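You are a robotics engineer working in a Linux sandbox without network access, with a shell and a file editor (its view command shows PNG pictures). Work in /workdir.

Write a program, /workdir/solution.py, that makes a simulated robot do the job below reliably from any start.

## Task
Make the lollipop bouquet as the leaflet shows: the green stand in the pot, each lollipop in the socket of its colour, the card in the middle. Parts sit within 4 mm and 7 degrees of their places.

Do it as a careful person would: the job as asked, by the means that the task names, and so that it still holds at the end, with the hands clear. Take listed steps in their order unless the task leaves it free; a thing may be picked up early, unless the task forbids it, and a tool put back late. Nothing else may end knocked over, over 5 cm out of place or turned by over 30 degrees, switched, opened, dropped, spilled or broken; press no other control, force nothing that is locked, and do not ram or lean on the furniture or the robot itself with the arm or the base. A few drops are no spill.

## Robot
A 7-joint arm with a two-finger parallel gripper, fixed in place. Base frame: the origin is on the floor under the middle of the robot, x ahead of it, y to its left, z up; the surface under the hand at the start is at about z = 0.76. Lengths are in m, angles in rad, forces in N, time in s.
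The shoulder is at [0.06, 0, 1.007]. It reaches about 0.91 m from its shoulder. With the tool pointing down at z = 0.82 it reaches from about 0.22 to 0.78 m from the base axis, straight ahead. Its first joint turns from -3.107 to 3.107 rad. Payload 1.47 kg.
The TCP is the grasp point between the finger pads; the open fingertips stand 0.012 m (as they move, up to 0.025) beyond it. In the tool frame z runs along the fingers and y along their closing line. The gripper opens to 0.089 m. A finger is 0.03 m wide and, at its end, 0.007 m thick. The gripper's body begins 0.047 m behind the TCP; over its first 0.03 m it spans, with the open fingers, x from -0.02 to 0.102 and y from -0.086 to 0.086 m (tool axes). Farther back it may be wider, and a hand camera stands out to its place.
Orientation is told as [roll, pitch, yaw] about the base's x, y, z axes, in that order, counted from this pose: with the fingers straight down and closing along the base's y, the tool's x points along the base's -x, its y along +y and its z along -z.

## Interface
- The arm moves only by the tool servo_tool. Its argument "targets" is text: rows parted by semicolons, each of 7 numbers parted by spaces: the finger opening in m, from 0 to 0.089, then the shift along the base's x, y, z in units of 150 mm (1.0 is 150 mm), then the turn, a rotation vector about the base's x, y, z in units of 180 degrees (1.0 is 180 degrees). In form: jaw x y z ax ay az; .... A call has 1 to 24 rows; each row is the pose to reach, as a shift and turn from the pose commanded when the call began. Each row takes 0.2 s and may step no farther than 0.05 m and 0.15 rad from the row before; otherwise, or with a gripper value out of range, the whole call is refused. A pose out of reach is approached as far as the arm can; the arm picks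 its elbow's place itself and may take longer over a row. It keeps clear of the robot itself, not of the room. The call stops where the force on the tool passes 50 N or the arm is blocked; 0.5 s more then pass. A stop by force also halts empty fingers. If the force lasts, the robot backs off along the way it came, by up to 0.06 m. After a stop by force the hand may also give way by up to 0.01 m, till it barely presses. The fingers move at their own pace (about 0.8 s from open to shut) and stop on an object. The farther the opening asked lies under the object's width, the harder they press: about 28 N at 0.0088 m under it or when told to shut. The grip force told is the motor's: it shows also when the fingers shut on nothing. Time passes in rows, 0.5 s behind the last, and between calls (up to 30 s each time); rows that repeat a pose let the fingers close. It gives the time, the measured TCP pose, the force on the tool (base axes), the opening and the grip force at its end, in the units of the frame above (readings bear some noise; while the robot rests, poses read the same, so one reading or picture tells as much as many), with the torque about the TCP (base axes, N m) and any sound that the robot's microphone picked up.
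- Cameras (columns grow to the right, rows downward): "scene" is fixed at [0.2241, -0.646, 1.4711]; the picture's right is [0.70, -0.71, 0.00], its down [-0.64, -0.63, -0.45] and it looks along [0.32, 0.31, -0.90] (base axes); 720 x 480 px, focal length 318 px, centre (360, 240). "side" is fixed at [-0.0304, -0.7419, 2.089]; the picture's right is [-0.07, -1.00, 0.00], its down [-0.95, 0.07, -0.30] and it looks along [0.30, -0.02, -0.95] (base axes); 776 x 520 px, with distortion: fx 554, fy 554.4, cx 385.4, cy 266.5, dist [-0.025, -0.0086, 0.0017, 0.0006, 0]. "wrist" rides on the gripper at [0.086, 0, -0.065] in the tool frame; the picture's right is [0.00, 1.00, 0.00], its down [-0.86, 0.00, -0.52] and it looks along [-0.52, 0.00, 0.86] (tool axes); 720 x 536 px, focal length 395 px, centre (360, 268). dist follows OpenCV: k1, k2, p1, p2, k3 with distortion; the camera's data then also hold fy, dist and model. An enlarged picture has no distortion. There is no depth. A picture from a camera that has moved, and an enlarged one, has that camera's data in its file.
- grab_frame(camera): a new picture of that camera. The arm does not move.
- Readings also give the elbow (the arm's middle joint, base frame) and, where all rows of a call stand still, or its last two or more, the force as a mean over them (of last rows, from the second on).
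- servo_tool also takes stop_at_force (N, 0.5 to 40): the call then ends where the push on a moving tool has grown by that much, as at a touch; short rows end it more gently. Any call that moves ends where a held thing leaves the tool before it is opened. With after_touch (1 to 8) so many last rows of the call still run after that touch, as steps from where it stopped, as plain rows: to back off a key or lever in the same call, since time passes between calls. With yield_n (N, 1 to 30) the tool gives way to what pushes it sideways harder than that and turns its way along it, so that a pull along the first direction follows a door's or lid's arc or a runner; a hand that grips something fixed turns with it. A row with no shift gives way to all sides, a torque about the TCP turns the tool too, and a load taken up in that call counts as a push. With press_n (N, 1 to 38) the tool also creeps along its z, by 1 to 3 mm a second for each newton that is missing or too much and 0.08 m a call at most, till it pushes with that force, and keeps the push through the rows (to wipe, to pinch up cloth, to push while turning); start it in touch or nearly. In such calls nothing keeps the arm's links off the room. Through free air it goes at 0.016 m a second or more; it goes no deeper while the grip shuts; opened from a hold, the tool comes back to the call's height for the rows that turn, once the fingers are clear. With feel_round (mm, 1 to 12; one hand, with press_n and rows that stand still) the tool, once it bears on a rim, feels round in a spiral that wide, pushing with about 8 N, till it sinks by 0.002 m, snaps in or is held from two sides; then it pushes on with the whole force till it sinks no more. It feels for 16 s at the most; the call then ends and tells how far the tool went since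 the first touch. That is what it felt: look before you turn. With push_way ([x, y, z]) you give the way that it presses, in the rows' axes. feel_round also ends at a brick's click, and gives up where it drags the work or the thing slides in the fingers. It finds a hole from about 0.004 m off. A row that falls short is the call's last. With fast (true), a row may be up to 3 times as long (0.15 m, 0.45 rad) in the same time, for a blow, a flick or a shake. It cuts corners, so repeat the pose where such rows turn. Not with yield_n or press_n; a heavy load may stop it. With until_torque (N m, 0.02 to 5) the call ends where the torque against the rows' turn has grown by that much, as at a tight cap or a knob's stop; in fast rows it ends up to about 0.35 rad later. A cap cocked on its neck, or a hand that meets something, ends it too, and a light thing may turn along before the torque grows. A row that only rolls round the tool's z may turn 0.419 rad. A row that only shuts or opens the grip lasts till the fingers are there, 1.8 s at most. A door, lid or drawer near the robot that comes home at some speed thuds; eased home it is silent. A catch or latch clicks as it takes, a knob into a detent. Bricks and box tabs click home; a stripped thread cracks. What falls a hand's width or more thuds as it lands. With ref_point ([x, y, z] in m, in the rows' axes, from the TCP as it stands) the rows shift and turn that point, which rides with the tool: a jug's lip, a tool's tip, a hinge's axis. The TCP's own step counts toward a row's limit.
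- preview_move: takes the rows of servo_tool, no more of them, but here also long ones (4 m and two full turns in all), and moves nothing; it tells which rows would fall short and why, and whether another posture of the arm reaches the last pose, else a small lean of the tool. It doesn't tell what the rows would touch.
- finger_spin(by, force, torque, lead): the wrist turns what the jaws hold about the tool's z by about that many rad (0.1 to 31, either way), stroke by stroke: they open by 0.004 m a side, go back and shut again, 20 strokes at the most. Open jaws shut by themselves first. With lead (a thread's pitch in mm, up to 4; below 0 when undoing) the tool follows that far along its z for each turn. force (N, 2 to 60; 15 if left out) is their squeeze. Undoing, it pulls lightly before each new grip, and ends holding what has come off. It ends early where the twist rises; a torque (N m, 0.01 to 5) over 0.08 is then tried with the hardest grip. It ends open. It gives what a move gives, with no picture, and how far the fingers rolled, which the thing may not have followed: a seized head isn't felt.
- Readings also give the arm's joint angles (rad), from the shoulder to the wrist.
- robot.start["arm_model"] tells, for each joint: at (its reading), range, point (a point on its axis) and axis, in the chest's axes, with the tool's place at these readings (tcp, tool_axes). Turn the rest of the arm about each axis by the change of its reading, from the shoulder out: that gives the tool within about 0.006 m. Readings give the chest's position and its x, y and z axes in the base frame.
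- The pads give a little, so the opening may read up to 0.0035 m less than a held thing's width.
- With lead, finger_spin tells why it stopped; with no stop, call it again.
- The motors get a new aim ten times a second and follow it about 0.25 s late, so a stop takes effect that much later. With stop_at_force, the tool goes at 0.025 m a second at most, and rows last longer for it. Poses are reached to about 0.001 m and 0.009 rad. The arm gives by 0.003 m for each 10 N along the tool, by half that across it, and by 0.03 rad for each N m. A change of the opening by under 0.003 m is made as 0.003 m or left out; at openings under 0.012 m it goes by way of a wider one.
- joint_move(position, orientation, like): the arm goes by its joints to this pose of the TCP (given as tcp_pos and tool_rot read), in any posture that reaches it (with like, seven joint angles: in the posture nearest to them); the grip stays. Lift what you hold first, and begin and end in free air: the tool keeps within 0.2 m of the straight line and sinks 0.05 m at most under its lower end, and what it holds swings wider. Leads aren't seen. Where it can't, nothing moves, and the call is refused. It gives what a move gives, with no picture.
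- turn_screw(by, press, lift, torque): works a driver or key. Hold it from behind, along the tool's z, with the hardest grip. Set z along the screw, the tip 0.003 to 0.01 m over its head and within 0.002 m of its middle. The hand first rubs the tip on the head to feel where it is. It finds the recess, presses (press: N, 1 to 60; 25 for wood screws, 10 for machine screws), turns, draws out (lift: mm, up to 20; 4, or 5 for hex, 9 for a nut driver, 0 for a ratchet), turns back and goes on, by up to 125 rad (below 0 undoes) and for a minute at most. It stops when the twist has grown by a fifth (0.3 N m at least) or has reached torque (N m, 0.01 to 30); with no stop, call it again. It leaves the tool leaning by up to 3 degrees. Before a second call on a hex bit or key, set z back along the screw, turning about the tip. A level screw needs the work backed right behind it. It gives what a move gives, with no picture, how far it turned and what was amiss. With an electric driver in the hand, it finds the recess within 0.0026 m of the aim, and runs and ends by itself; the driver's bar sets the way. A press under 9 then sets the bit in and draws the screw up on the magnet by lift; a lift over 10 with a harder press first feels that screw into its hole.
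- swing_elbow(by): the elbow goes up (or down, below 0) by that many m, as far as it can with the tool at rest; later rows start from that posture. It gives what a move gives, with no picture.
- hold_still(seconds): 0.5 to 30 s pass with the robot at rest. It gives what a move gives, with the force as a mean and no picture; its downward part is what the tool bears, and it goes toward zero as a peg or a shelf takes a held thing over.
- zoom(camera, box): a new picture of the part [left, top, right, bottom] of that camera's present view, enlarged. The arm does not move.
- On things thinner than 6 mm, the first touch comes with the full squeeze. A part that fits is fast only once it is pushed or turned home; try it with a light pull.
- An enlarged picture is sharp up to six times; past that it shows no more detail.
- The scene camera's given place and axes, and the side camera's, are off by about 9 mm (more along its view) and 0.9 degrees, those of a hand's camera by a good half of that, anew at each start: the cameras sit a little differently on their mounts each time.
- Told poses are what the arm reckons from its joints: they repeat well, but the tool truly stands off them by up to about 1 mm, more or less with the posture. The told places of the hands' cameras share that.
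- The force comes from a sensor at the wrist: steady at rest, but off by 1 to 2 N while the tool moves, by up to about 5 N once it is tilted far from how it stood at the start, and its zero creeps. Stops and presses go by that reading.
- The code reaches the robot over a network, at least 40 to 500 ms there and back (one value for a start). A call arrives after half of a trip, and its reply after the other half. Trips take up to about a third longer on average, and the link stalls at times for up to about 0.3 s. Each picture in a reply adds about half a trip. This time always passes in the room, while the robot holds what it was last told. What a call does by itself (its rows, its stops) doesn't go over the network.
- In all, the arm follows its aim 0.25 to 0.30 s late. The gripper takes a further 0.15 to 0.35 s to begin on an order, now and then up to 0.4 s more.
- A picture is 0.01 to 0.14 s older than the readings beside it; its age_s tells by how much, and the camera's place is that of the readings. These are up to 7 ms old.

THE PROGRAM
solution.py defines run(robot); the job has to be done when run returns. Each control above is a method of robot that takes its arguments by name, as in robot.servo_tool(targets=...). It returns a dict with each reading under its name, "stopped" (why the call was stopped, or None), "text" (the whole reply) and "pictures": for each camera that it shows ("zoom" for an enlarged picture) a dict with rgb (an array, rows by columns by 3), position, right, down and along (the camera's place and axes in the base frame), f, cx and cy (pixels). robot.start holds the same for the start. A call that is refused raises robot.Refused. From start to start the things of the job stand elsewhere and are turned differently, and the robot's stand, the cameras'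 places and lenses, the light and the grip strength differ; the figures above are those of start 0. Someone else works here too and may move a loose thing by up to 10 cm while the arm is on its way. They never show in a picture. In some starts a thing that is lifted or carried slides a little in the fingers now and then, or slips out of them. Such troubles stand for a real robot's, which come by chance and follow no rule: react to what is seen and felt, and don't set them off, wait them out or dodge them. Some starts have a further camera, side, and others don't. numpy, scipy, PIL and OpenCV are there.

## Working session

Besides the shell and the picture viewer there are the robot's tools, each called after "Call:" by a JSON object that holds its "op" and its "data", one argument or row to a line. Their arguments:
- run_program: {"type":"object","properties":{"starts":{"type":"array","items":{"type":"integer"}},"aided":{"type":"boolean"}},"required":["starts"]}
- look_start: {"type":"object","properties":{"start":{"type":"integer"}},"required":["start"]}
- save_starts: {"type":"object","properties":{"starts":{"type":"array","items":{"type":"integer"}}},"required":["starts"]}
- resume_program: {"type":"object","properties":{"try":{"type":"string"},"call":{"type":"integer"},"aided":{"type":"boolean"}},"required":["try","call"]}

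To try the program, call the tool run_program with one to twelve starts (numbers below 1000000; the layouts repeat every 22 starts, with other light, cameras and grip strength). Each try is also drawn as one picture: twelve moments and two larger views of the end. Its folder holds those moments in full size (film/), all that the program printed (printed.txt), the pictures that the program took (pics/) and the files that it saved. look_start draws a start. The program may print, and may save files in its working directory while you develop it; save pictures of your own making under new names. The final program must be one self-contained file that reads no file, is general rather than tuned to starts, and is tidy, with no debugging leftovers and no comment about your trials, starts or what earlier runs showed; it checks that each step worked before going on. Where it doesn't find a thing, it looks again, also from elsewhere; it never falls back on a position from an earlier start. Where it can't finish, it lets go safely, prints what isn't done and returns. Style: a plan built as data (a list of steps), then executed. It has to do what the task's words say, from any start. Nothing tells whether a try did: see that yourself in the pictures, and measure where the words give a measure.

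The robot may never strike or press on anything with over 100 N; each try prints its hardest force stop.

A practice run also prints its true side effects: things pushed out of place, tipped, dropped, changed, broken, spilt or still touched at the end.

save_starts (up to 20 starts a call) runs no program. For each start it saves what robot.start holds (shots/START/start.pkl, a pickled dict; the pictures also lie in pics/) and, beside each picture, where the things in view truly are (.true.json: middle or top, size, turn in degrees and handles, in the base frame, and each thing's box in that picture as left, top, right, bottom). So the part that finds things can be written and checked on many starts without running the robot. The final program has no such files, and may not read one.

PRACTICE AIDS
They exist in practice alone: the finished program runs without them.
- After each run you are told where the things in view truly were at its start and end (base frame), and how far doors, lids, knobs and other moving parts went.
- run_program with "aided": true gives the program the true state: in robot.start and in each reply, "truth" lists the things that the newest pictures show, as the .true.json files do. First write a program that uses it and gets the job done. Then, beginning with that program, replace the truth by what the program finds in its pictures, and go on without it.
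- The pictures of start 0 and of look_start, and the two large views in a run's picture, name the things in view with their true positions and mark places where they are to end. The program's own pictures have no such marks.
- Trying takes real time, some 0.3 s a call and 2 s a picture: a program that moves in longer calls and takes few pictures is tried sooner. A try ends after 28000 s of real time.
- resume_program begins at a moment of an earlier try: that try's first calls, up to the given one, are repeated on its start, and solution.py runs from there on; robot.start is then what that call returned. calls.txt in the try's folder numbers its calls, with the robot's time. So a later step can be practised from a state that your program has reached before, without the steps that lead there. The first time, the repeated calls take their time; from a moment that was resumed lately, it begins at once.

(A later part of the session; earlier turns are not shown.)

```bash
cd /workdir; cat src/m3*.py src/m4*.py src/m5_*.py
```

```text
# ---------------------------------------------------------------- the arm

class Kinematics:
    """Forward and inverse kinematics for many postures at once, from the robot's own arm model."""

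    def __init__(self, start):
        model = start["arm_model"]
        chest = frame(start["chest position"], np.array(start["chest axes"]).T)
        self.zero = np.array(model["at"])
        self.points = put(chest, model["point"])
        self.axes = unit(np.array(model["axis"]) @ chest[:3, :3].T)
        self.tool = chest @ along(model["tcp"], model["tool_axes"][2], model["tool_axes"][0])
        self.cross = np.array([np.cross(axis, np.eye(3)).T for axis in self.axes])
        self.shoulder = self.points[0]
        low, high = np.array(model["range"]).T
        self.low, self.high = low + 0.12, high - 0.12
        self.low[[1, 3, 5]], self.high[[1, 3, 5]] = (-0.8, 0.6, -1.2), (1.6, 2.68, 2.6)
        elbow, wrist, flange = self.points[[3, 4, 6]]
        bend = wrist + self.axes[4] * ((elbow - wrist) @ self.axes[4])
        knee = flange + self.axes[6] * ((wrist - flange) @ self.axes[6])
        self.limbs = [(3, np.c_[np.linspace(bend, wrist, 9)[:-1], np.full(8, 0.065)]),
                      (4, np.c_[wrist + np.outer([-0.04, 0, 0.04], self.axes[5]), np.full(3, 0.055)]),
                      (5, np.c_[np.linspace(knee, flange, 5), np.full(5, 0.048)])]

    def links(self, joints):
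        """How each link has moved from the model's posture: (n, 7, 4, 4)."""
        change = (np.reshape(joints, (-1, 7)) - self.zero)[..., None, None]
        axes = np.eye(3) + np.sin(change) * self.cross + (1 - np.cos(change)) * (self.cross @ self.cross)
        moves = np.zeros(axes.shape[:2] + (4, 4))
        moves[..., :3, :3], moves[..., 3, 3] = axes, 1
        moves[..., :3, 3] = self.points - (axes @ self.points[..., None])[..., 0]
        for k in range(1, 7):
            moves[:, k] = moves[:, k - 1] @ moves[:, k]
        return moves

    def forward(self, joints):
        return self.links(joints)[:, 6] @ self.tool

    def rates(self, moves):
        """The tool's shift and (scaled) turn for each joint: (n, 7, 6)."""
        tools = (moves[:, 6] @ self.tool)[:, None, :3, 3]
        axes = (moves[..., :3, :3] @ self.axes[..., None])[..., 0]
        points = (moves[..., :3, :3] @ self.points[..., None])[..., 0] + moves[..., :3, 3]
        return np.concatenate([np.cross(axes, tools - points), 0.25 * axes], -1)

    def solve(self, poses, joints, swivel=None):
        """Joint angles from the given ones on that reach the poses, and their merit (below zero: none).

        With a swivel, the spare freedom is used to bring the third joint near it and the fifth near zero."""
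        poses = np.asarray(poses).reshape(-1, 4, 4)
        joints = np.array(np.broadcast_to(joints, (len(poses), 7)))
        settle = 0 if swivel is None else 18
        for count in range(settle + 13):
            moves = self.links(joints)
            tools, rates = moves[:, 6] @ self.tool, self.rates(moves)
            miss = np.c_[poses[:, :3, 3] - tools[:, :3, 3],
                         0.25 * turn_between(tools[:, :3, :3], poses[:, :3, :3])]
            normal = np.swapaxes(rates, 1, 2) @ rates + 2e-5 * np.eye(6)
            if count == settle + 12 or (count >= settle and np.abs(miss).max() < 2e-5):
                break
            wish = np.zeros_like(joints)
            if count < settle:
                wish[:, 2], wish[:, 4] = 0.9 * (swivel - joints[:, 2]), -0.5 * joints[:, 4]
            rest = miss - (wish[:, None] @ rates)[:, 0]
            step = wish + (rates @ np.linalg.solve(normal, rest[..., None]))[..., 0]
            joints += step / np.maximum(1, np.abs(step).max(1, keepdims=True) / 0.5)
            joints[:, 3] = np.clip(joints[:, 3], 0.5, 3.1)
        if swivel is not None:
            joints[:, 6] = (joints[:, 6] + np.pi) % (2 * np.pi) - np.pi
        room = np.minimum(joints - self.low, self.high - joints).min(-1)
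        ease = 12 * (np.sqrt(np.linalg.eigvalsh(normal)[:, 0]) - 0.012)
        apart = 5 * (norm(poses[:, :2, 3] - self.shoulder[:2]) - 0.25)
        return joints, np.where(norm(miss) < 3e-4, np.min([room, ease, apart], 0), -1.0)

    def postures(self, poses):
        """An elbow-up posture for each pose, and its merit (below zero where there is none)."""
        poses = np.asarray(poses).reshape(-1, 4, 4)
        best, merit = np.zeros((len(poses), 7)), np.full(len(poses), -1.0)
        wrists = put(poses, [[0, 0, -0.25]])[:, 0] - self.shoulder
        for swivel in (0.0, 0.8, -0.8):
            todo = np.flatnonzero((merit < 0.2) & (norm(wrists) < 0.73))
            if not len(todo):
                break
            seeds = np.tile([0, 0.3, swivel, 1.5, 0, 1.2, 0], (len(todo), 1))
            seeds[:, 0] = np.arctan2(wrists[todo, 1], wrists[todo, 0]) - 0.7 * swivel
            seeds[:, 6] = -turn_between(self.forward(seeds)[:, :3, :3], poses[todo, :3, :3])[:, 2]
            joints, value = self.solve(poses[todo], seeds, swivel)
            value *= 0.7 if swivel else 1
            better = value > merit[todo]
            best[todo[better]], merit[todo[better]] = joints[better], value[better]
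        return best, merit

    def clearance(self, joints, solids):
        moves = self.links(joints)
        return np.min([clearance(moves[:, link], beads, solids) for link, beads in self.limbs], 0)


# ---------------------------------------------------------------- pictures

NOMINAL_MOUNT = along(CAMERA_AT, CAMERA_LOOKS, Y)

# Hue and its leeway in degrees, least and most saturation, once the board is balanced to plain grey.
TINTS = {"red": (1, 10, 0.45, 2), "orange": (26, 9, 0.57, 2), "yellow": (48, 10, 0.48, 2),
         "green": (132, 26, 0.20, 2), "blue": (214.5, 6, 0.47, 2), "purple": (270, 17, 0.33, 2),
         "pink": (329, 21, 0.13, 0.56), "wood": (31, 9, 0.25, 0.60)}


class View:
    """A picture and the camera that took it."""

    def __init__(self, picture, offset=0.0, opening=None):
        axes = np.array([picture[name] for name in ("right", "down", "along")]).T
        self.told = frame(np.array(picture["position"]) - offset, Rotation.from_matrix(axes).as_matrix())
        self.pose = self.told
        self.tool = self.told @ inverse(NOMINAL_MOUNT)
        self.rgb = picture["rgb"]
        self.gain = np.ones(3, np.float32)
        self.focal = picture["f"]
        self.centre = np.array([picture["cx"], picture["cy"]]) - 0.5
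        self.size = np.array(self.rgb.shape[1::-1])
        self.opening = opening
        self.tints = {}

    def in_hand(self):
        """The same view, told in the tool's frame."""
        view = copy.copy(self)
        view.pose, view.tool = inverse(self.tool) @ self.pose, np.eye(4)
        return view

    @property
    def eye(self):
        return self.pose[:3, 3]

    @cached_property
    def smooth(self):
        return cv2.GaussianBlur(self.rgb.astype(np.float32), (0, 0), 0.8)

    @cached_property
    def whiteness(self):
        return (self.smooth * self.gain).min(-1)

    def tint(self, name):
        """How well each pixel has this tint, from 0 to 1."""
        if name not in self.tints:
            hue, saturation, value = cv2.split(cv2.cvtColor(self.smooth * self.gain / 255, cv2.COLOR_RGB2HSV))
            middle, leeway, least, most = TINTS[name]
            off = np.abs((hue - middle + 180) % 360 - 180)
            self.tints[name] = np.float32(ramp(off, leeway + 1.5, leeway - 1.5) * ramp(value, 0.08, 0.14) * ramp(
                np.minimum(saturation - least, most - saturation), -0.04, 0.04))
        return self.tints[name]

    @cached_property
    def unblocked(self):
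        """1 where the fingers do not stand in the picture, else 0."""
        mask = np.ones(self.rgb.shape[:2], np.uint8)
        for solid in finger_solids(self.opening) if self.opening is not None else ():
            corners = put(self.tool @ solid.pose, grid(*[(-1, 1)] * 3) * solid.half)
            pixels = np.clip(self.project(corners), -3000, 3000)
            cv2.fillConvexPoly(mask, cv2.convexHull(pixels.round().astype(np.int32)), 0)
        return cv2.erode(mask, np.ones((7, 7))).astype(np.float32)

    def pixels(self, seen):
        """Where points of the camera's own frame lie in the picture."""
        return seen[..., :2] / np.maximum(seen[..., 2:], 1e-3) * self.focal + self.centre

    def project(self, points):
        return self.pixels(local(self.pose, points))

    def scale(self, points):
        """Pixels for each metre at these points."""
        return self.focal / np.maximum(local(self.pose, points)[..., 2], 1e-3)

    def rays(self, pixels):
        flat = (np.asarray(pixels) - self.centre) / self.focal
        return unit(np.concatenate([flat, np.ones_like(flat[..., :1])], -1) @ self.pose[:3, :3].T)

    def contains(self, pixels):
        return ((pixels > 3) & (pixels < self.size - 4)).all(-1)

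    def shows(self, pixels):
        return self.contains(pixels) & (sample(self.unblocked, pixels) > 0.5)


def sample(image, pixels):
    """The image's values at these pixels, interpolated."""
    flat = np.asarray(pixels, np.float32).reshape(-1, 2)
    count = len(flat)
    flat = np.pad(flat, ((0, 256 - count % 256), (0, 0))).reshape(-1, 256, 2)
    values = cv2.remap(image, np.clip(flat, -9, 9000), None, cv2.INTER_LINEAR, borderMode=cv2.BORDER_REPLICATE)
    return values.reshape(-1, *image.shape[2:])[:count].reshape(np.shape(pixels)[:-1] + image.shape[2:])


def ramp(value, low, high):
    return np.clip((value - low) / (high - low), 0, 1)


def mean_over(views, points, value):
    """The mean of value(view) at each point over the views that show it, and how many views do."""
    total = count = 0
    for view in views:
        shown = view.shows(view.project(points))
        total, count = total + value(view) * shown, count + shown
    return total / np.maximum(count, 1), count


def tint_at(views, tint, points):
    return mean_over(views, points, lambda view: sample(view.tint(tint), view.project(points)))


# ---------------------------------------------------------------- fitting models to the edges in pictures
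# A model's edges are rows of marks: a point on an edge, then the edge's direction there.

def line(a, b, count):
    a, b = np.asarray(a, float), np.asarray(b, float)
    return np.c_[np.linspace(a, b, 2 * count + 1)[1::2], np.tile(unit(b - a), (count, 1))]


def oblong(half_x, half_y, z, step):
    corners = np.array([[1, 1, 1], [-1, 1, 1], [-1, -1, 1], [1, -1, 1], [1, 1, 1]]) * [half_x, half_y, z]
    return np.vstack([line(a, b, int(norm(b - a) / step)) for a, b in zip(corners, corners[1:])])


def circle(centre, axis, radius, count):
    spokes = heading(np.arange(count) * 2 * np.pi / count) @ along(centre, axis)[:3, :3].T
    return np.c_[centre + radius * spokes, np.cross(unit(axis), spokes)]


def ball_outline(centre, radius, eye, count):
    sine = min(radius / norm(eye - centre), 0.9)
    return circle(centre + unit(eye - centre) * radius * sine, eye - centre, radius * np.sqrt(1 - sine ** 2), count)


def rod_outline(a, b, radius, eye, count):
    axes = along(a, b - a, eye - a + 1e-6)
    sine = min(radius / max(local(axes, eye)[0], 1e-6), 0.9)
    offsets = radius * np.array([[sine, side * np.sqrt(1 - sine ** 2), 0] for side in (1, -1)]) @ axes[:3, :3].T
    return np.vstack([line(a + offset, b + offset, count) for offset in offsets])


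def twist(values):
    return frame(values[:3], spin(values[3:6]))


def edge_peaks(view, pixels, normals, reach, most):
    """Offsets and strengths (0 to 1) of the clearest edges that cross each pixel's normal."""
    offsets = np.arange(-reach - 2, reach + 2.1, 0.5)
    across = pixels[:, None] + offsets[:, None] * normals[:, None]
    beside = (normals[:, ::-1] * [1.5, -1.5])[:, None]
    profile = sum(sample(view.smooth, across + side * beside) for side in (-1, 0, 1)) / 3
    slope = norm(gaussian_filter1d(profile, 1.4, axis=1, order=1))
    contrast = (slope / (norm(profile) + 60))[:, 1:-1]
    before, here, after = slope[:, :-2], slope[:, 1:-1], slope[:, 2:]
    strength = np.where((here > before) & (here >= after), contrast ** 2 / (contrast ** 2 + 0.012 ** 2), 0)
    exact = offsets[1:-1] + 0.25 * np.clip((before - after) / np.minimum(before - 2 * here + after, -1e-6), -1, 1)
    rank = np.argsort(-np.where(strength > 0, contrast, 0) * np.exp(-(exact / reach) ** 2), axis=1)[:, :most]
    return np.take_along_axis(exact, rank, 1), np.take_along_axis(strength, rank, 1)


class Edges:
    """The edges near a model's marks, and how the marks move toward them as the model does (taken as linear).

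    Steps are changes of the model's values, counted in their spreads."""

    def __init__(self, slopes, peaks, strengths):
        self.slopes, self.peaks, self.strengths = (np.float32(np.vstack(part)) for part in (slopes, peaks, strengths))
        self.prior = np.eye(self.slopes.shape[1])

    def agreement(self, steps, width):
        misses = (np.float32(steps) @ self.slopes.T)[..., None] - self.peaks
        return self.strengths * np.exp(-0.5 * np.minimum((misses / width) ** 2, 60))

    def ranked(self, steps, width):
        merit = 60 * self.agreement(steps, width).max(-1).mean(-1) - 0.5 * (steps ** 2).sum(-1)
        return steps[np.argsort(-merit)]

    def stiffness(self, weights):
        return (weights.sum(-1)[..., None] * self.slopes).swapaxes(-1, -2) @ self.slopes + self.prior

    def settle(self, steps, widths):
        for width in widths:
            weights = self.agreement(steps, width)
            weights /= weights.sum(-1, keepdims=True) + 0.3
            pull = (weights * self.peaks).sum(-1) @ self.slopes
            steps = np.linalg.solve(self.stiffness(weights), pull[..., None])[..., 0]
        return self.ranked(steps, widths[-1] + 0.2)

    def search(self, steps):
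        """Tries steps through a few edges each, drawn at first at random, then mostly from the best steps so far."""
        chance = np.random.default_rng(0)
        anywhere = np.float64(self.strengths.ravel()) ** 2 + 1e-9
        for keep in (0, 0.6, 0.6, 0.6, 0.6):
            odds = np.float64(self.agreement(steps, 1.5).reshape(len(steps), -1)) + 1e-9
            odds = keep * odds / odds.sum(1, keepdims=True) + (1 - keep) * anywhere / anywhere.sum()
            picks = np.vstack([chance.choice(len(row), (400 // len(odds), len(self.prior)), p=row) for row in odds])
            rows = self.slopes[picks // self.peaks.shape[1]]
            pull = (self.peaks.ravel()[picks, None] * rows).sum(1)
            tries = np.linalg.solve(rows.swapaxes(1, 2) @ rows + self.prior, pull[..., None])[..., 0]
            steps = self.settle(np.vstack([steps, self.ranked(tries, 2.0)[:12]]), (2.5, 1.5, 1.0))
            apart = np.abs((steps[:, None] - steps) @ self.slopes.T).mean(-1) > 0.7
            steps = steps[(apart | ~np.tri(len(steps), k=-1, dtype=bool)).all(1)][:8]
        return steps


Sight = namedtuple("Sight", "view place marks")
Match = namedtuple("Match", "values doubt support")


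def match(sights, spread, search=True):
    """Finds the values that lay marks onto edges, how doubtful each is, and each mark's support by an edge.

    sights(values) lists views, the marks that each shows, and place(values): their frame in the camera's.
    The values lie within about their spread of zero."""
    spread = np.asarray(spread, float)
    free = np.flatnonzero(spread)
    values, doubt = np.zeros((2, len(spread)))
    for wide in (search, False, False):
        steps, parts = values[free][None] / spread[free], []
        for view, place, marks in sights(values):
            if len(marks):
                pixels = view.pixels(put(place(values), marks[:, :3]))
                tangents = unit(view.pixels(put(place(values), marks[:, :3] + 1e-4 * marks[:, 3:])) - pixels)
                normals = tangents[:, ::-1] * [1, -1]
                moved = [view.pixels(put(place(values + 1e-3 * step), marks[:, :3])) for step in np.diag(spread)[free]]
                slopes = 1e3 * ((moved - pixels) * normals).sum(-1).T
                reach = np.clip(2.5 * np.percentile(norm(slopes), 80), 5, 80) if wide else 5
                peaks, strengths = edge_peaks(view, pixels, normals, reach, 8 if wide else 3)
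                parts.append((slopes, peaks + slopes @ steps.T, strengths))
        if not parts:
            return Match(values, spread, np.zeros(1))
        edges = Edges(*zip(*parts))
        steps = edges.settle(edges.search(steps) if wide else steps, (1.5, 1.0, 0.8, 0.7, 0.7))
        values[free] = steps[0] * spread[free]
    agreement = edges.agreement(steps[0], 1.0)
    doubt[free] = np.sqrt(np.diag(np.linalg.inv(edges.stiffness(agreement)))) * spread[free]
    return Match(values, doubt, agreement.max(-1))


def visible_marks(model, view, pose, others=(), held=False):
    """The marks of a model at this pose that the view shows."""
    eye = local(pose, view.eye)
    marks = model.edges(eye)
    pixels = view.project(put(pose, marks[:, :3]))
    marks = marks[view.contains(pixels) if held else view.shows(pixels)]
    if len(marks) and model.exact:
        marks = marks[~hidden(eye, marks[:, :3], model.bulk, -0.0004)]
    if len(marks):
        fingers = [solid.at(view.tool) for solid in finger_solids(view.opening)] if held else []
        marks = marks[~hidden(view.eye, put(pose, marks[:, :3]), [*others, *fingers], 0.0005)]
    return marks


Fit = namedtuple("Fit", "pose doubt support marks")


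def fit(model, views, pose, spread, others=(), about=None, held=False, search=True):
    """The model's pose that suits the views best; the spread is of shifts and turns of a frame, by default its own."""
    about = pose if about is None else about
    offset = inverse(about) @ pose

    def sights(values):
        return [Sight(view, lambda v, seen=inverse(view.pose) @ about: seen @ twist(v) @ offset,
                      visible_marks(model, view, about @ twist(values) @ offset, others, held)) for view in views]

    values, doubt, support = match(sights, spread, search)
    return Fit(about @ twist(values) @ offset, doubt, support.mean(), len(support))
```

```bash
cd /workdir; cat src/m5b*.py src/m6*.py
```

```text
# ---------------------------------------------------------------- the edges of the things

# A thing's solids, its marks as seen from a place, spots that show it by their tints, and whether the solids are exact.
Model = namedtuple("Model", "bulk edges spots exact", defaults=[(), True])


def finger_edges(opening):
    y, z = opening / 2, fingertip(opening)
    marks = np.vstack([line((-0.015, y, z - 0.028), (-0.015, y, z - 0.006), 14),
                       line((-0.010, y, z - 0.0008), (0.010, y, z - 0.0008), 14),
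                       line((0.0156, y + 0.0069, z - 0.011), (0.0156, y + 0.0069, z - 0.005), 6),
                       line((0.0148, y + 0.003, z - 0.0012), (0.0148, y + 0.006, z - 0.0012), 5)])
    return np.vstack([marks, marks * [1, -1, 1, 1, -1, 1]])


def pot_edges(eye):
    return np.vstack([oblong(0.049, 0.049, POT_RIM, 0.006), oblong(0.045, 0.045, POT_RIM, 0.008)])


def stand_edges(eye):
    marks = [oblong(0.0425, 0.0425, 0.006, 0.006), circle(POST[:3, 3], Z, 0.009, 20), circle(POST[:3, 3], Z, 0.0048, 12),
             rod_outline(0.02 * Z, POST[:3, 3], 0.009, eye, 4)]
    for socket in SOCKETS.values():
        mouth, axis = socket[:3, 3], socket[:3, 2]
        marks += [circle(mouth, axis, 0.0062, 16), circle(mouth, axis, 0.0041, 10),
                  rod_outline(mouth, mouth + 0.028 * axis, 0.0062, eye, 4)]
    return np.vstack(marks)


def tip_edges(length, radius, eye):
    """The outline of a stick's rounded end."""
    marks = ball_outline((length - radius) * Z, radius, eye, 36)
    beyond = marks[:, 2] - marks[:, 2].mean()
    return marks[beyond > 0.6 * beyond.max()]


def lollipop_edges(eye):
    head = ball_outline(np.zeros(3), HEAD - 0.0001, eye, 56)
    band = np.vstack([circle(z * Z, Z, 0.0151, 28) for z in (-0.0026, 0.0027)])
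    return np.vstack([head[np.abs(head[:, 2]) > 0.003], band[unit(band[:, :3]) @ unit(eye) > 0.4],
                      rod_outline(0.031 * Z, (STICK - 0.003) * Z, 0.00225, eye, 20), tip_edges(STICK, 0.00225, eye)])


def card_edges(eye):
    face = 0.002 * np.sign(eye[1]) * Y
    rims = np.vstack([circle(face, Y, DISC, 40), circle(-face, Y, DISC, 40)])
    return np.vstack([rims[rims[:, 2] < DISC - 0.001], tip_edges(CARD_STICK, 0.0029, eye),
                      rod_outline(0.032 * Z, (CARD_STICK - 0.004) * Z, 0.0029, eye, 30)])


def table_edges(eye):
    return np.vstack([line((-0.5, -0.195, -0.009), (0.43, -0.195, -0.009), 50),
                      line((0.43, -0.195, -0.009), (0.43, 0.1, -0.009), 30),
                      line((-0.375, 0.165, 0.118), (-0.235, 0.165, 0.118), 20),
                      line((-0.226, 0.170, 0.118), (-0.226, 0.220, 0.118), 10)])


def leaflet_edges(eye):
    corners = put(LEAFLET_LEAN, [[-0.21, 0, 0.15], [-0.21, 0, 0.004], [0.21, 0, 0.004], [0.21, 0, 0.15]])
    return np.vstack([line(a, b, 30) for a, b in zip(corners, corners[1:])])


def holder_model(block):
    return Model([block], lambda eye: oblong(*block.half[:2], 0.030, 0.006),
                 [("wood", oblong(*0.8 * block.half[:2], 0.030, 0.01)[:, :3])])


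BARE_HEAD = Model([], lambda eye: ball_outline(np.zeros(3), HEAD, eye, 36))
MODELS = {
    "board": Model([BOARD], lambda eye: oblong(0.2995, 0.1445, -0.0005, 0.012)),
    "table": Model([TABLE], table_edges, exact=False),
    "gifts": Model([GIFTS, CLUTTER], table_edges, exact=False),
    "leaflet": Model(LEAFLET, leaflet_edges, exact=False),
    "holder": holder_model(HOLDER),
    "card holder": holder_model(CARD_HOLDER),
    "pot": Model(POT, pot_edges, [("pink", oblong(0.046, 0.046, POT_RIM - 0.002, 0.01)[:, :3])]),
    "stand": Model(STAND, stand_edges, [("green", oblong(0.037, 0.037, 0.006, 0.012)[:, :3])] + [
        (colour, put(SOCKETS[colour], np.outer([0.006, 0.011, 0.016], Z))) for colour in COLOURS]),
    "card": Model(CARD, card_edges),
    **{colour: Model(LOLLIPOP, lollipop_edges, [(colour, grid(*[(-0.006, 0, 0.006)] * 2, (-0.007, 0.007)))])
       for colour in COLOURS}}


# ---------------------------------------------------------------- finding things

def spot_board(views, shoulder):
    """The work board's rough pose and a score: a plain oblong in patterned blue cloth, wood at its left end."""
    cell, cells = 0.008, 300
    steps = (np.arange(cells) - cells // 2) * cell
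    plane = grid(steps, steps, [BOARD_TOP]).reshape(cells, cells, 3)
    total, weight = np.zeros((cells, cells, 2)), np.full((cells, cells, 1), 1e-3)
    for view in views:
        red, _, blue = np.moveaxis(cv2.GaussianBlur(view.smooth, (0, 0), 1.5) + 4, -1, 0)
        blueness = (blue - red) / (blue + red)
        clues = np.dstack([2 * ramp(blueness, 0.08, 0.25) - 1, ramp(-blueness, 0.12, 0.25)])
        pixels = view.project(plane)
        shown = (view.shows(pixels) & (view.scale(plane) < 2000))[..., None]
        total += sample(clues, pixels) * shown
        weight += shown
    cloth, wood = np.moveaxis(total / weight, -1, 0).astype(np.float32)
    patch = grid(steps[105:196], steps[105:196], [0]).reshape(91, 91, 3)
    best = -1, None
    for yaw in np.radians(np.arange(0, 360, 2.0)):
        spots = patch @ spin(yaw * Z)
        beyond = (np.abs(spots[..., :2]) - BOARD.half[:2]).max(-1)
        masks = [(beyond > 0) & (beyond < 0.035), (beyond < 0) & (beyond > -0.035), beyond < 0,
                 HOLDER.gap(spots + [0.19, 0, 0.01]) < 0]
        ring, edge, inside, holder = (np.float32(mask / mask.sum()) for mask in masks)
        score = (cv2.filter2D(cloth, -1, ring - (edge + inside) / 2) + cv2.filter2D(wood, -1, holder - inside)) / 3
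        score[(plane - shoulder) @ heading(yaw + np.pi / 2) < 0.1] = -1
        if score.max() > best[0]:
            best = score.max(), upright(plane.reshape(-1, 3)[score.argmax()], yaw)
    return best


def calibrate(views, board):
    """How the hand camera sits off its told place, and the board's pose and its support by edges.

    The fingers fix the camera's place in the hand; the board's rim, seen from many sides, fixes its turn."""
    blend = copy.copy(views[0])
    blend.smooth = np.mean([view.smooth for view in views], 0)

    def fingers(mount):
        return [Sight(blend, lambda v: inverse(NOMINAL_MOUNT @ mount @ twist(v)), finger_edges(blend.opening))]

    def rims(values):
        return [Sight(view, lambda v, told=view.told: inverse(told @ mount @ twist(v)) @ board @ twist(v[6:]),
                      visible_marks(MODELS["board"], view, board)) for view in views]

    def remount():
        for view in views:
            view.pose = view.told @ mount

    mount = twist(match(lambda _: fingers(np.eye(4)), [0.005, 0.005, 0.008, 0.005, 0.005, 0.005]).values)
    remount()
    board = fit(MODELS["board"], views, board, [0.02, 0.02, 0.002, 0, 0, 0.03]).pose
    spread = [0.001, 0.001, 0.001, 0.005, 0.005, 0.002, 0.002, 0.002, 0.002, 0, 0, 0.003]
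    values = match(lambda v: fingers(mount) + rims(v), spread).values
    mount, board = mount @ twist(values), board @ twist(values[6:])
    remount()
    return mount, fit(MODELS["board"], views, board, [0.001, 0.001, 0.001, 0, 0, 0.002], search=False)


def white_balance(views, board):
    """Gains that make the board a plain middle grey."""
    points = put(board, grid(span(-0.28, 0.28, 0.01), span(-0.13, 0.13, 0.01), [0]))
    seen = [sample(view.smooth, view.project(points))[view.shows(view.project(points))] for view in views]
    return np.float32(152 / np.median(np.vstack(seen), 0))


def tint_score(model, views, poses):
    """How well the model's spots show their tints at each pose; 1 where no view shows them."""
    scores, weights = [], []
    for tint, spots in model.spots:
        value, count = tint_at(views, tint, put(poses, spots))
        scores.append((value * (count > 0)).mean(-1))
        weights.append((count > 0).mean(-1))
    return (np.sum(scores, 0) + 1e-3) / (np.sum(weights, 0) + 1e-3)


def stick_score(views, heads, ways):
    """How well a white stick shows that leaves each head each way."""
    points = heads[..., None, :] + np.linspace(0.036, STICK - 0.005, 12)[:, None] * ways[..., None, :]

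    def ridge(view):
        aside = 0.005 * unit(np.cross(points - view.eye, ways[..., None, :]))
        left, middle, right = (sample(view.whiteness, view.project(points + side * aside)) for side in (-1, 0, 1))
        return ramp((middle - np.maximum(left, right)) / (middle + 20), 0.02, 0.2) * ramp(middle, 70, 170)

    return mean_over(views, points, ridge)[0].mean(-1)


class Finder:
    """Finds things anywhere on the table in some views, given the poses of the things known so far."""

    def __init__(self, views, poses):
        self.views, self.poses = views, poses

    def solids(self):
        return [solid.at(pose) for name, pose in self.poses.items() for solid in MODELS[name].bulk]

    def patches(self, tint, shape, heights, yaws, count):
        """The poses, best first, where a patch of this tint and shape stands out in the planes at these heights."""
        cell = 0.004
        xs, ys = np.arange(-0.72, 0.45, cell), np.arange(-0.23, 0.30, cell)
        places = put(self.poses["board"], grid(xs, ys, heights)).reshape(len(xs), len(ys), len(heights), 3)
        amount = np.float32(tint_at(self.views, tint, places)[0])
        steps = cell * np.arange(-(reach := int(norm(shape.half[:2]) / cell) + 3), reach + 1)
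        scores = []
        for yaw in yaws:
            gaps = Solid(shape.kind, upright((0, 0, 0), yaw), shape.half * [1, 1, 9]).gap(grid(steps, steps, [0]))
            inside, around = gaps < 0, (gaps > 0.002) & (gaps < 0.012)
            kernel = (inside / inside.sum() - 0.6 * around / around.sum()).reshape(len(steps), -1)
            scores.append(cv2.filter2D(amount, -1, np.float32(kernel)).reshape(amount.shape))
        score, turn = np.max(scores, 0), np.argmax(scores, 0)
        behind = (local(self.poses["leaflet"], places)[..., 1] > -0.003) & (places @ Z > 0)
        score[behind & (local(self.poses["table"], places)[..., 0] > -0.39)] = 0
        for _ in range(count):
            best = np.unravel_index(score.argmax(), score.shape)
            if score[best] < 0.1:
                return
            yield upright(places[best], yaw_of(self.poses["board"]) + yaws[turn[best]])
            score[norm((places - places[best])[..., :2]) < max(0.022, shape.half[1])] = 0

    def best(self, name, guesses, spread, least=0.45):
        """The best of the fits that start from these guesses, if it is good enough."""
        model, others, best = MODELS[name], self.solids(), None
        for guess in guesses:
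            found = fit(model, self.views, guess, spread, others)
            tint = tint_score(model, self.views, found.pose) if model.spots else 1
            merit = found.support * min(1, found.marks / 40) * min(1, tint / 0.45)
            log("  find", name, round(found.support, 2), found.marks, round(float(tint), 2))
            if merit > least:
                best, least = found.pose, merit
            if merit > 0.8:
                break
        return best

    def block(self, name, tint, shape, height, turn):
        tops = self.patches(tint, shape, [height], np.arange(0, turn, np.pi / 16), 3)
        return self.best(name, (shifted(top, -height * Z) for top in tops), [0.005, 0.005, 0.001, 0, 0, 0.1])

    def stand(self):
        def guesses():
            for top in self.patches("green", PLATE, [0.006, 0.030, 0.056], [0, 0.4, 0.8, 1.2], 3):
                shifts = grid(*[span(-0.016, 0.016, 0.004)] * 2, [-0.006])
                poses = np.array([upright(top[:3, 3] + shift, yaw) for shift in shifts for yaw in span(0, 6.2, 0.1)])
                yield poses[tint_score(MODELS["stand"], self.views, poses).argmax()]
        return self.best("stand", guesses(), [0.004, 0.004, 0.005, 0.03, 0.03, 0.08])

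    def card(self):
        top = self.poses["card holder"] @ along((0, 0, CARD_STICK + 0.005), -Z, X)
        top = top @ upright((0, 0, 0), np.pi * (top[:3, 1] @ self.poses["board"][:3, 1] > 0))
        return self.best("card", [top @ upright((0, 0, 0), yaw) for yaw in (0, 0.5, -0.5, 1, -1, 1.5)],
                         [0.003, 0.003, 0.002, 0.02, 0.02, 0.15])

    def lollipop(self, colour):
        ways = heading(*grid(span(0, 6.25, 0.03), span(-0.55, 0.9, 0.07)).T)
        heights = [0.006, 0.015, 0.027, 0.045, 0.065, 0.085]
        guesses, others = [], self.solids()
        for top in self.patches(colour, LOLLIPOP[0], heights, [0], 3):
            head = fit(BARE_HEAD, self.views, top, [0.003, 0.003, 0.007, 0, 0, 0], others).pose[:3, 3]
            some = ways[(head + STICK * ways - self.poses["board"][:3, 3])[:, 2] > -0.045]
            score = stick_score(self.views, head, some) + 0.4 * tint_at(self.views, colour, head + 0.024 * some)[0]
            for _ in range(2):
                way = some[score.argmax()]
                guess = along(head, way, Z)
                guesses.append((score.max() * tint_score(MODELS[colour], self.views, guess), guess))
                score[some @ way > 0.94] = 0
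        guesses.sort(key=lambda guess: -guess[0])
        log("  guesses", [round(float(g[0]), 2) for g in guesses])
        return self.best(colour, [guess for score, guess in guesses[:3] if score > 0.2], [0.005, 0.003, 0.003, 0.04, 0.07, 0])

    def find(self, name):
        if name in COLOURS:
            return self.lollipop(name)
        return {"holder": lambda: self.block(name, "wood", HOLDER, 0.030, np.pi),
                "card holder": lambda: self.block(name, "wood", CARD_HOLDER, 0.030, np.pi),
                "pot": lambda: self.block(name, "pink", POT[0], POT_RIM, np.pi / 2),
                "stand": self.stand, "card": self.card}[name]()
```

```bash
cd /workdir; cat src/m7*.py src/m8*.py
```

```text
# ---------------------------------------------------------------- moving the arm

POINTING_DOWN = np.diag([-1.0, 1.0, -1.0])
NO_LOAD = np.zeros((0, 4))


class Trouble(Exception):
    """A step did not work out."""


class Arm:
    """The arm with its gripper and hand camera."""

    def __init__(self, robot):
        self.robot = robot
        self.kinematics = Kinematics(robot.start)
        self.note(robot.start)
        self.jaw = min(self.width, WIDE_OPEN)
        self.load = NO_LOAD
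        self.offset = robot.start["pictures"]["wrist"]["position"] - put(self.pose, CAMERA_AT)

    def note(self, reply):
        """Takes in the readings of a reply and tells why the call was stopped, if it was."""
        self.pose = frame(reply["tcp_pos"], Rotation.from_euler("xyz", reply["tool_rot"]).as_matrix() @ POINTING_DOWN)
        self.joints = np.array(reply["joint angles"])
        self.force = np.array(reply["contact_force"])
        self.width = reply["width"]
        log("    .", reply.get("time"), (self.pose[:3, 3] * 1e3).round(1), self.width, reply["grip_force"], self.force, reply.get("stopped") or "", reply.get("sound") or "")
        return reply.get("stopped")

    def follow(self, poses, **options):
        rows = [[self.jaw, *(pose[:3, 3] - self.pose[:3, 3]) / 0.15,
                 *turn_between(self.pose[:3, :3], pose[:3, :3]) / np.pi] for pose in poses]
        targets = "; ".join(" ".join(f"{number:.6f}" for number in row) for row in rows)
        return self.note(self.robot.servo_tool(targets=targets, **options))

    def move(self, goal, step=0.025, **options):
        """Goes straight to the pose and tells why it stopped short, if it did."""
        poses = between(self.pose, goal, step, 0.1)[1:]
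        while len(poses) > 22:
            stopped, poses = self.follow(poses[:22], **options), poses[22:]
            if stopped:
                return stopped
        return self.follow([*poses, goal], **options)

    def glide(self, goal, **options):
        if self.move(goal, **options):
            raise Trouble("a move was stopped")

    def grip(self, jaw):
        self.jaw = min(jaw, WIDE_OPEN)
        self.follow([self.pose])

    def picture(self):
        view = View(self.robot.grab_frame(camera="wrist")["pictures"]["wrist"], self.offset, self.width)
        self.pose = view.tool
        return view

    def room(self, joints, solids):
        """How far arm, hand and load stay from the solids in each posture."""
        poses = self.kinematics.forward(joints)
        tips, _, body = hand_beads(round(self.width, 3))
        return np.minimum(clearance(poses, np.vstack([tips[::3], body, self.load]), solids),
                          self.kinematics.clearance(joints, solids))

    def route(self, posture, solids):
        """Postures that lead to the given one with the TCP near the straight line, or above it."""
        ends = np.array([self.joints, posture])
        places = self.kinematics.forward(ends)[:, :3, 3]
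        wanted = min(0.03, self.room(ends, solids).min() - 0.002)
        shares = span(0, 1, 1.3 / max(np.abs(ends[1] - ends[0]).max(), 0.1))[:, None]
        best = -1.0, None
        for lift, inward in itertools.product((0, 0.05, 0.1, 0.17, 0.25), (0, 0.12, 0.25)):
            plain = ends[0] + shares * (ends[1] - ends[0])
            poses = self.kinematics.forward(plain)
            poses[:, :3, 3] = places[0] + shares * (places[1] - places[0]) + lift * Z
            poses[:, :2, 3] *= 1 - inward
            joints, merit = self.kinematics.solve(poses, plain)
            stops = [ends[0], *joints[(merit > 0) & (np.abs(joints[:, None] - ends).max(2).min(1) > 0.02)], ends[1]]
            path = np.vstack([np.linspace(a, b, 2 + int(np.abs(b - a).max() / 0.05))
                              for a, b in zip(stops, stops[1:])])
            room = self.room(path, solids).min()
            if room > best[0]:
                best = room, stops[1:]
            if room >= wanted:
                break
        if best[0] < min(wanted, 0.008):
            raise Trouble("there is no free way")
        return best[1]

    def jump(self, pose, posture, halvings=2):
        """One move by the joints; where the robot refuses it, two shorter ones."""
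        rpy = Rotation.from_matrix(pose[:3, :3] @ POINTING_DOWN).as_euler("xyz")
        try:
            reply = self.robot.joint_move(position=pose[:3, 3].tolist(), orientation=rpy.tolist(),
                                          like=posture.tolist())
        except self.robot.Refused as refusal:
            log("refused", refusal)
            if not halvings:
                raise Trouble("the robot refuses the move") from refusal
            middle = (self.joints + posture) / 2
            self.jump(self.kinematics.forward(middle)[0], middle, halvings - 1)
            return self.jump(pose, posture, halvings - 1)
        if self.note(reply):
            raise Trouble("a move was stopped")
        log("jump off by", np.abs(self.joints - posture).max().round(2), (self.joints - posture).round(2) if np.abs(self.joints - posture).max() > .1 else "")

    def travel(self, posture, solids):
        """Goes to the posture through free air."""
        for stop in self.route(posture, solids):
            self.jump(self.kinematics.forward(stop)[0], stop)

    def face(self, target, distance, side, solids):
        """Brings the camera to look at the target, as nearly from the given side as it can."""
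        outward = np.arctan2(*(target - self.kinematics.shoulder)[1::-1])
        sides = np.vstack([unit(side), Z, heading(*grid(np.radians(range(0, 360, 30)), [1.3, 1.05, 0.8]).T)])
        options = [(2 * angle(way, side) + 0.25 * abs(roll) + 4 * farther, way, roll, farther) for way in sides
                   for roll in (0, 0.7, -0.7, 1.4, -1.4) for farther in (0, 0.08)]
        options.sort(key=lambda option: option[0])
        for first in range(0, len(options), 30):
            batch = options[first:first + 30]
            cameras = np.array([along(target + (distance + farther) * way, -way, np.cross(heading(outward + roll), way))
                                for _, way, roll, farther in batch])
            joints, merit = self.kinematics.postures(cameras @ inverse(NOMINAL_MOUNT))
            good = (merit > 0.08) & (self.room(joints, solids) > 0.03)
            if good.any():
                return self.travel(joints[good.argmax()], solids)
        raise Trouble("there is no place to look from")


# ---------------------------------------------------------------- ways to hold the parts, and places for them

# A hold grips one of a part's solids. It offers a grasp for each mix of its options, of which the first are the best:
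# the tool's azimuth, lean and slant about an axis in degrees, a station on that axis, its x and its z in the tool frame.
Hold = namedtuple("Hold", "solid axis opening width cost options")
ALL_ROUND = range(0, 360, 12)
HEAD_SLANTS = -48, -54, -42, -36, -30, -20, -10, 0, 10, 20


def plumb(pose):
    return along(pose[:3, 3], -Z, pose[:3, 2])


LOLLIPOP_HOLDS = [
    Hold(0, plumb, 0.046, 0.030, 0.0, (ALL_ROUND, (0, 8, -8), HEAD_SLANTS, [0], (-0.007, 0, 0.007), (0.016, 0.019))),
    Hold(0, plumb, 0.038, 0.030, 0.5, (ALL_ROUND, (0, 10, -10, 18, -18, 25, -25), HEAD_SLANTS, [0],
                                       (-0.007, -0.010, 0, 0.010), (0.016, 0.019, 0.0215))),
    Hold(1, np.array, 0.014, 0.0045, 1.0, (ALL_ROUND, [0], (84, 90, 96, 78, 102, 66, 114, 54),
                                           span(0.047, 0.107, 0.010), [0], (0.017, 0.019, 0.021, 0.0225)))]
POST_HOLD = Hold(1, lambda pose: pose @ POST, 0.036, 0.018, 0.0,
                 (ALL_ROUND, (0, 10, -10), (0, 8, -8, 16, -16, 24, -24, 32, -32), (0.011, 0.007), [0], [0.015]))
CARD_STICK_HOLD = Hold(1, np.array, 0.020, 0.0058, 0.0,
                       (ALL_ROUND, [0], (35, 42, 28, 50, 58, 65), (0.066, 0.058, 0.050, 0.074), [0], (0.016, 0.020)))
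CARD_FACE_HOLD = Hold(0, np.array, 0.030, 0.004, 0.0, ((0, 180), [0], (0, *range(-60, 50, 10)), (-0.008, -0.016), [0], [0.018]))
HOLDS = {"stand": [POST_HOLD], "card": [CARD_STICK_HOLD], **dict.fromkeys(COLOURS, LOLLIPOP_HOLDS)}
TIPS = {"stand": 0 * Z, "card": CARD_STICK * Z, **dict.fromkeys(COLOURS, STICK * Z)}


def tools_for(hold, pose):
    """The tool poses that a hold offers on a part at this pose, and their costs."""
    rows = grid(*hold.options)
    axes = Rotation.from_euler("ZXY", rows[:, :3] * [1, 1, -1], degrees=True).as_matrix()
    places = rows[:, 3:4] * Z - rows[:, 4:5] * axes[:, :, 0] - rows[:, 5:6] * axes[:, :, 2]
    return hold.axis(pose) @ frame(places, axes), hold.cost + np.abs(rows - rows[0]) @ [0, 0.02, 0.012, 12, 15, 120]


# A berth is where a part goes: its seats there, all as good, and the way in, both in the frame of the host.
# The last stretch of the way, the depth, lies in a hole.
Berth = namedtuple("Berth", "host seats way depth")


def berth_in_hole(host, mouth, depth, length, rolls):
    seats = [mouth @ upright((depth - length) * Z, roll) for roll in np.radians(rolls)]
    return Berth(host, np.array(seats), mouth[:3, 2], depth)


BERTHS = {
    "stand": Berth("pot", np.array([upright(POT_FLOOR * Z, k * np.pi / 2) for k in range(4)]), -Z, POT_RIM - POT_FLOOR),
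    "card": berth_in_hole("stand", POST, POST_DEPTH, CARD_STICK, [0]),
    **{colour: berth_in_hole("stand", SOCKETS[colour], SOCKET_DEPTH, STICK, ALL_ROUND) for colour in COLOURS}}

# The lollipops leave the hand no room to follow the card all the way down the post.
CARD_ENTRY = berth_in_hole("stand", POST, 0.030, CARD_STICK, range(-42, 43, 6))
CARD_HOME = berth_in_hole("card holder", CARD_HOLE, 0.025, CARD_STICK, range(-42, 43, 6))


# ---------------------------------------------------------------- choosing grasps and seats

FLOOR = ("board", "table")
Grasp = namedtuple("Grasp", "hold tool hover posture merit")
Delivery = namedtuple("Delivery", "grasp seat posture merit")


def solids_of(poses, names=None, but=()):
    return [solid.at(pose) for name, pose in poses.items() if name in (names or poses) and name not in but
            for solid in MODELS[name].bulk]


def stands_in_hole(pose):
    return pose[2, 2] < -0.9


def way_out(pose):
    """The shift that takes a part up."""
    return -0.08 * pose[:3, 2] if stands_in_hole(pose) else 0.08 * Z


def hover_over(tools, way, depth):
    """The shift from a seat to where the hand camera has both part and host in sight."""
    return -(depth + 0.035) * way - 0.035 * tools[..., :3, 2]


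class Planner:
    """Rates the ways to take a part and to bring it to a berth, with all other things where they are."""

    def __init__(self, kinematics, poses, name, failed=()):
        self.kinematics, self.poses, self.name, self.failed = kinematics, poses, name, failed
        self.pose = poses[name]
        self.floor = solids_of(poses, FLOOR)
        self.others = solids_of(poses, but=(name, *FLOOR))
        self.beads = beads_of(MODELS[name].bulk, 0.004)

    def elbow_room(self, tools, shifts, opening, own=()):
        """How freely the hand passes from the tool poses by these shifts: 1 at best, below 0 not at all."""
        tips, blades, body = hand_beads(opening)
        tests = [(tips, self.floor, 0.0005, 0.002), (tips, own, 0.001, 0.003), (tips, self.others, 0.0012, 0.010),
                 (blades, own, 0.001, 0.003), (blades, self.others, 0.0012, 0.010),
                 (body, own, 0.003, 0.006), (body, self.others, 0.004, 0.022), (body, self.floor, 0.005, 0.012)]
        merit = np.ones(len(tools))
        for shift, (beads, solids, least, ample) in itertools.product(shifts, tests):
            left = merit > 0
            room = clearance(shifted(tools, shift)[left], beads, solids, ample)
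            merit[left] = np.minimum(merit[left], (room - least) / (ample - least))
        return merit

    def reach(self, tools, shifts):
        """The postures at the first shift, and how easily the arm goes on from there by the others."""
        postures, merit = self.kinematics.postures(shifted(tools, shifts[0]))
        joints = postures
        for shift in shifts:
            joints, ease = self.kinematics.solve(shifted(tools, shift), joints)
            room = self.kinematics.clearance(joints, self.floor + self.others)
            merit = np.min([merit, ease, 8 * (room - 0.012)], 0)
        return postures, np.minimum(merit / 0.25 - 0.1, 1)

    def pinned_by(self):
        """The lollipops that lie on the part."""
        drops = [frame(-share * way_out(self.pose)) for share in span(0.04, 1, 0.025)]
        own, beads = solids_of(self.poses, [self.name]), beads_of(LOLLIPOP, 0.002)
        return [colour for colour in COLOURS if colour != self.name and colour in self.poses
                and clearance(drops @ self.poses[colour], beads, own).min() < -0.002]

    def tip_shows(self, held):
        """For each pose of the part in the hand, whether the hand camera sees its tip from above."""
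        tips = local(NOMINAL_MOUNT, put(held, [TIPS[self.name]])[:, 0])
        right, down = (tips[:, :2] / np.maximum(tips[:, 2:], 1e-3)).T
        return (np.abs(right) < 0.5) & (down > -0.62) & (down < 0.05) & (np.abs(held[:, 2, 2]) > 0.4)

    def grasps(self, hold, lift, aimed=False):
        """Grasps of this hold that allow the lift, about the best first; aimed ones keep the tip in sight."""
        tools, costs = tools_for(hold, self.pose)
        for tool in self.failed:
            costs += (norm(tools[:, :3, 3] - tool[:3, 3]) < 0.01) & (norm(turn_between(tools[:, :3, :3], tool[:3, :3])) < 0.3)
        own = [solid.at(self.pose) for index, solid in enumerate(MODELS[self.name].bulk) if index != hold.solid]
        order = np.argsort(costs, kind="stable")
        order = order[(tools[order, 2, 2] < -0.3) & (self.tip_shows(inverse(tools[order]) @ self.pose) | (not aimed))]
        for first in range(0, len(order), 500):
            some, cost = tools[order[first:first + 500]], costs[order[first:first + 500]]
            hover = -0.065 * some[:, :3, 2] if stands_in_hole(self.pose) else np.tile(0.08 * Z, (len(some), 1))
            room = self.elbow_room(some, [share * hover for share in (0, 0.2, 0.45, 0.7, 1)], hold.opening, own)
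            left = np.flatnonzero(room > 0)
            room[left] = np.min([room[left], self.elbow_room(some[left], [0], hold.width, own),
                                 self.elbow_room(some[left], [lift / 2, lift], hold.width)], 0)
            left = np.flatnonzero(room > 0)
            if len(left):
                postures, ease = self.reach(some[left], [hover[left], 0, lift])
                merit = room[left] + ease - cost[left]
                for k in np.argsort(-merit):
                    if ease[k] > 0:
                        yield Grasp(hold, some[left[k]], hover[left[k]], postures[k], merit[k])

    def delivery(self, grasps, berth):
        """The best of these grasps (of one hold) with its best seat in the berth, or None."""
        hold, host = grasps[0].hold, self.poses[berth.host]
        pairs = grid(range(len(grasps)), range(len(berth.seats)))
        goals, way = host @ berth.seats[pairs[:, 1]], host[:3, :3] @ berth.way
        tools = goals @ inverse(self.pose) @ np.array([grasp.tool for grasp in grasps])[pairs[:, 0]]
        hover, back = hover_over(tools, way, berth.depth), -0.06 * tools[:, :3, 2]
        inward = [0, -berth.depth * way, (hover - berth.depth * way) / 2, hover]
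        room = np.minimum(self.elbow_room(tools, inward, hold.width),
                          self.elbow_room(tools, [0, back / 3, back], hold.opening))
        bystanders = solids_of(self.poses, but=(self.name, berth.host, "pot", *FLOOR))
        for shift in inward:
            room = np.minimum(room, 150 * (clearance(shifted(goals, shift), self.beads, bystanders, 0.01) - 0.002))
        left = np.flatnonzero(room > 0)
        if not len(left):
            return None
        postures, ease = self.reach(tools[left], [hover[left], -berth.depth * way, 0, back[left]])
        starts = [grasps[k] for k in pairs[left, 0]]
        merit = room[left] + ease + [start.merit for start in starts]
        merit -= 0.08 * np.abs(postures - [start.posture for start in starts]).max(1)
        if berth.depth:
            mouth = put(goals[0], TIPS[self.name]) - (berth.depth + 0.012) * way
            eyes = put(tools[left], [CAMERA_AT])[:, 0] - (berth.depth + 0.005) * way
            merit -= sum(0.5 * hidden(mouth, eyes, bystanders, margin) for margin in (0.003, 0.007, 0.012))
        best = np.where(ease > 0, merit, -np.inf).argmax()
        seat = berth.seats[pairs[left[best], 1]]
        return Delivery(starts[best], seat, postures[best], merit[best]) if ease[best] > 0 else None

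    def choose(self, berth):
        """The best way to take the part and bring it to the berth, or None."""
        best = None
        for hold in HOLDS[self.name]:
            grasps = self.grasps(hold, way_out(self.pose), aimed=berth.depth > 0)
            for _ in range(5):
                if best and best.merit > 3.2 - hold.cost:
                    return best
                some = list(itertools.islice(grasps, max(4, 180 // len(berth.seats))))
                delivery = some and self.delivery(some, berth)
                if delivery and (not best or delivery.merit > best.merit):
                    best = delivery
                if not some or (best and best.merit > some[-1].merit + 1.5):
                    break
        return best

    def turning_grasp(self, goal):
        """A grasp with which the card can be turned to the goal where it stands, or None."""
        for hold in (CARD_FACE_HOLD, CARD_STICK_HOLD):
            for grasp in itertools.islice(self.grasps(hold, 0 * Z), 40):
                tool = goal @ inverse(self.pose) @ grasp.tool
                path = np.vstack([between(grasp.tool, tool, 0.02, 0.15), [shifted(tool, -0.06 * tool[:3, 2])]])
                if min(self.elbow_room(path, [0], hold.opening).min(), self.kinematics.solve(path, grasp.posture)[1].min()) > 0.02:
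                    return grasp
        return None

    def clearing(self):
        """A berth of free places on the board from which a lying lollipop is easy to take."""
        board, hold = self.poses["board"], LOLLIPOP_HOLDS[0]
        spots = np.array([along((x, y, HEAD + 0.0015), heading(yaw, -0.11), Z) for x, y, yaw in
                          grid(span(-0.26, 0.26, 0.04), span(-0.11, 0.11, 0.037), np.radians(range(0, 360, 30)))])
        spots = spots[(np.abs(put(spots, [STICK * Z])[:, 0, :2]) < BOARD.half[:2] - 0.008).all(1)]
        room = clearance(board @ spots, self.beads, self.others)
        spots = spots[np.argsort(-room)[:160]]
        tools = board @ spots @ inverse(spots[0]) @ tools_for(hold, spots[0])[0][0]
        merit = self.elbow_room(tools, [0, 0.04 * Z], hold.opening) + np.sort(room)[::-1][:160] / 0.05
        merit += self.reach(tools, [0.08 * Z, 0])[1] + np.random.default_rng(0).uniform(0, 0.3, len(spots))
        rolls = [upright((0, 0, 0), roll) for roll in (0, 0.3, -0.3, 0.6, -0.6)]
        return Berth("board", np.array([spot @ roll for spot in spots[np.argsort(-merit)[:16]] for roll in rolls]), -Z, 0.0)
```

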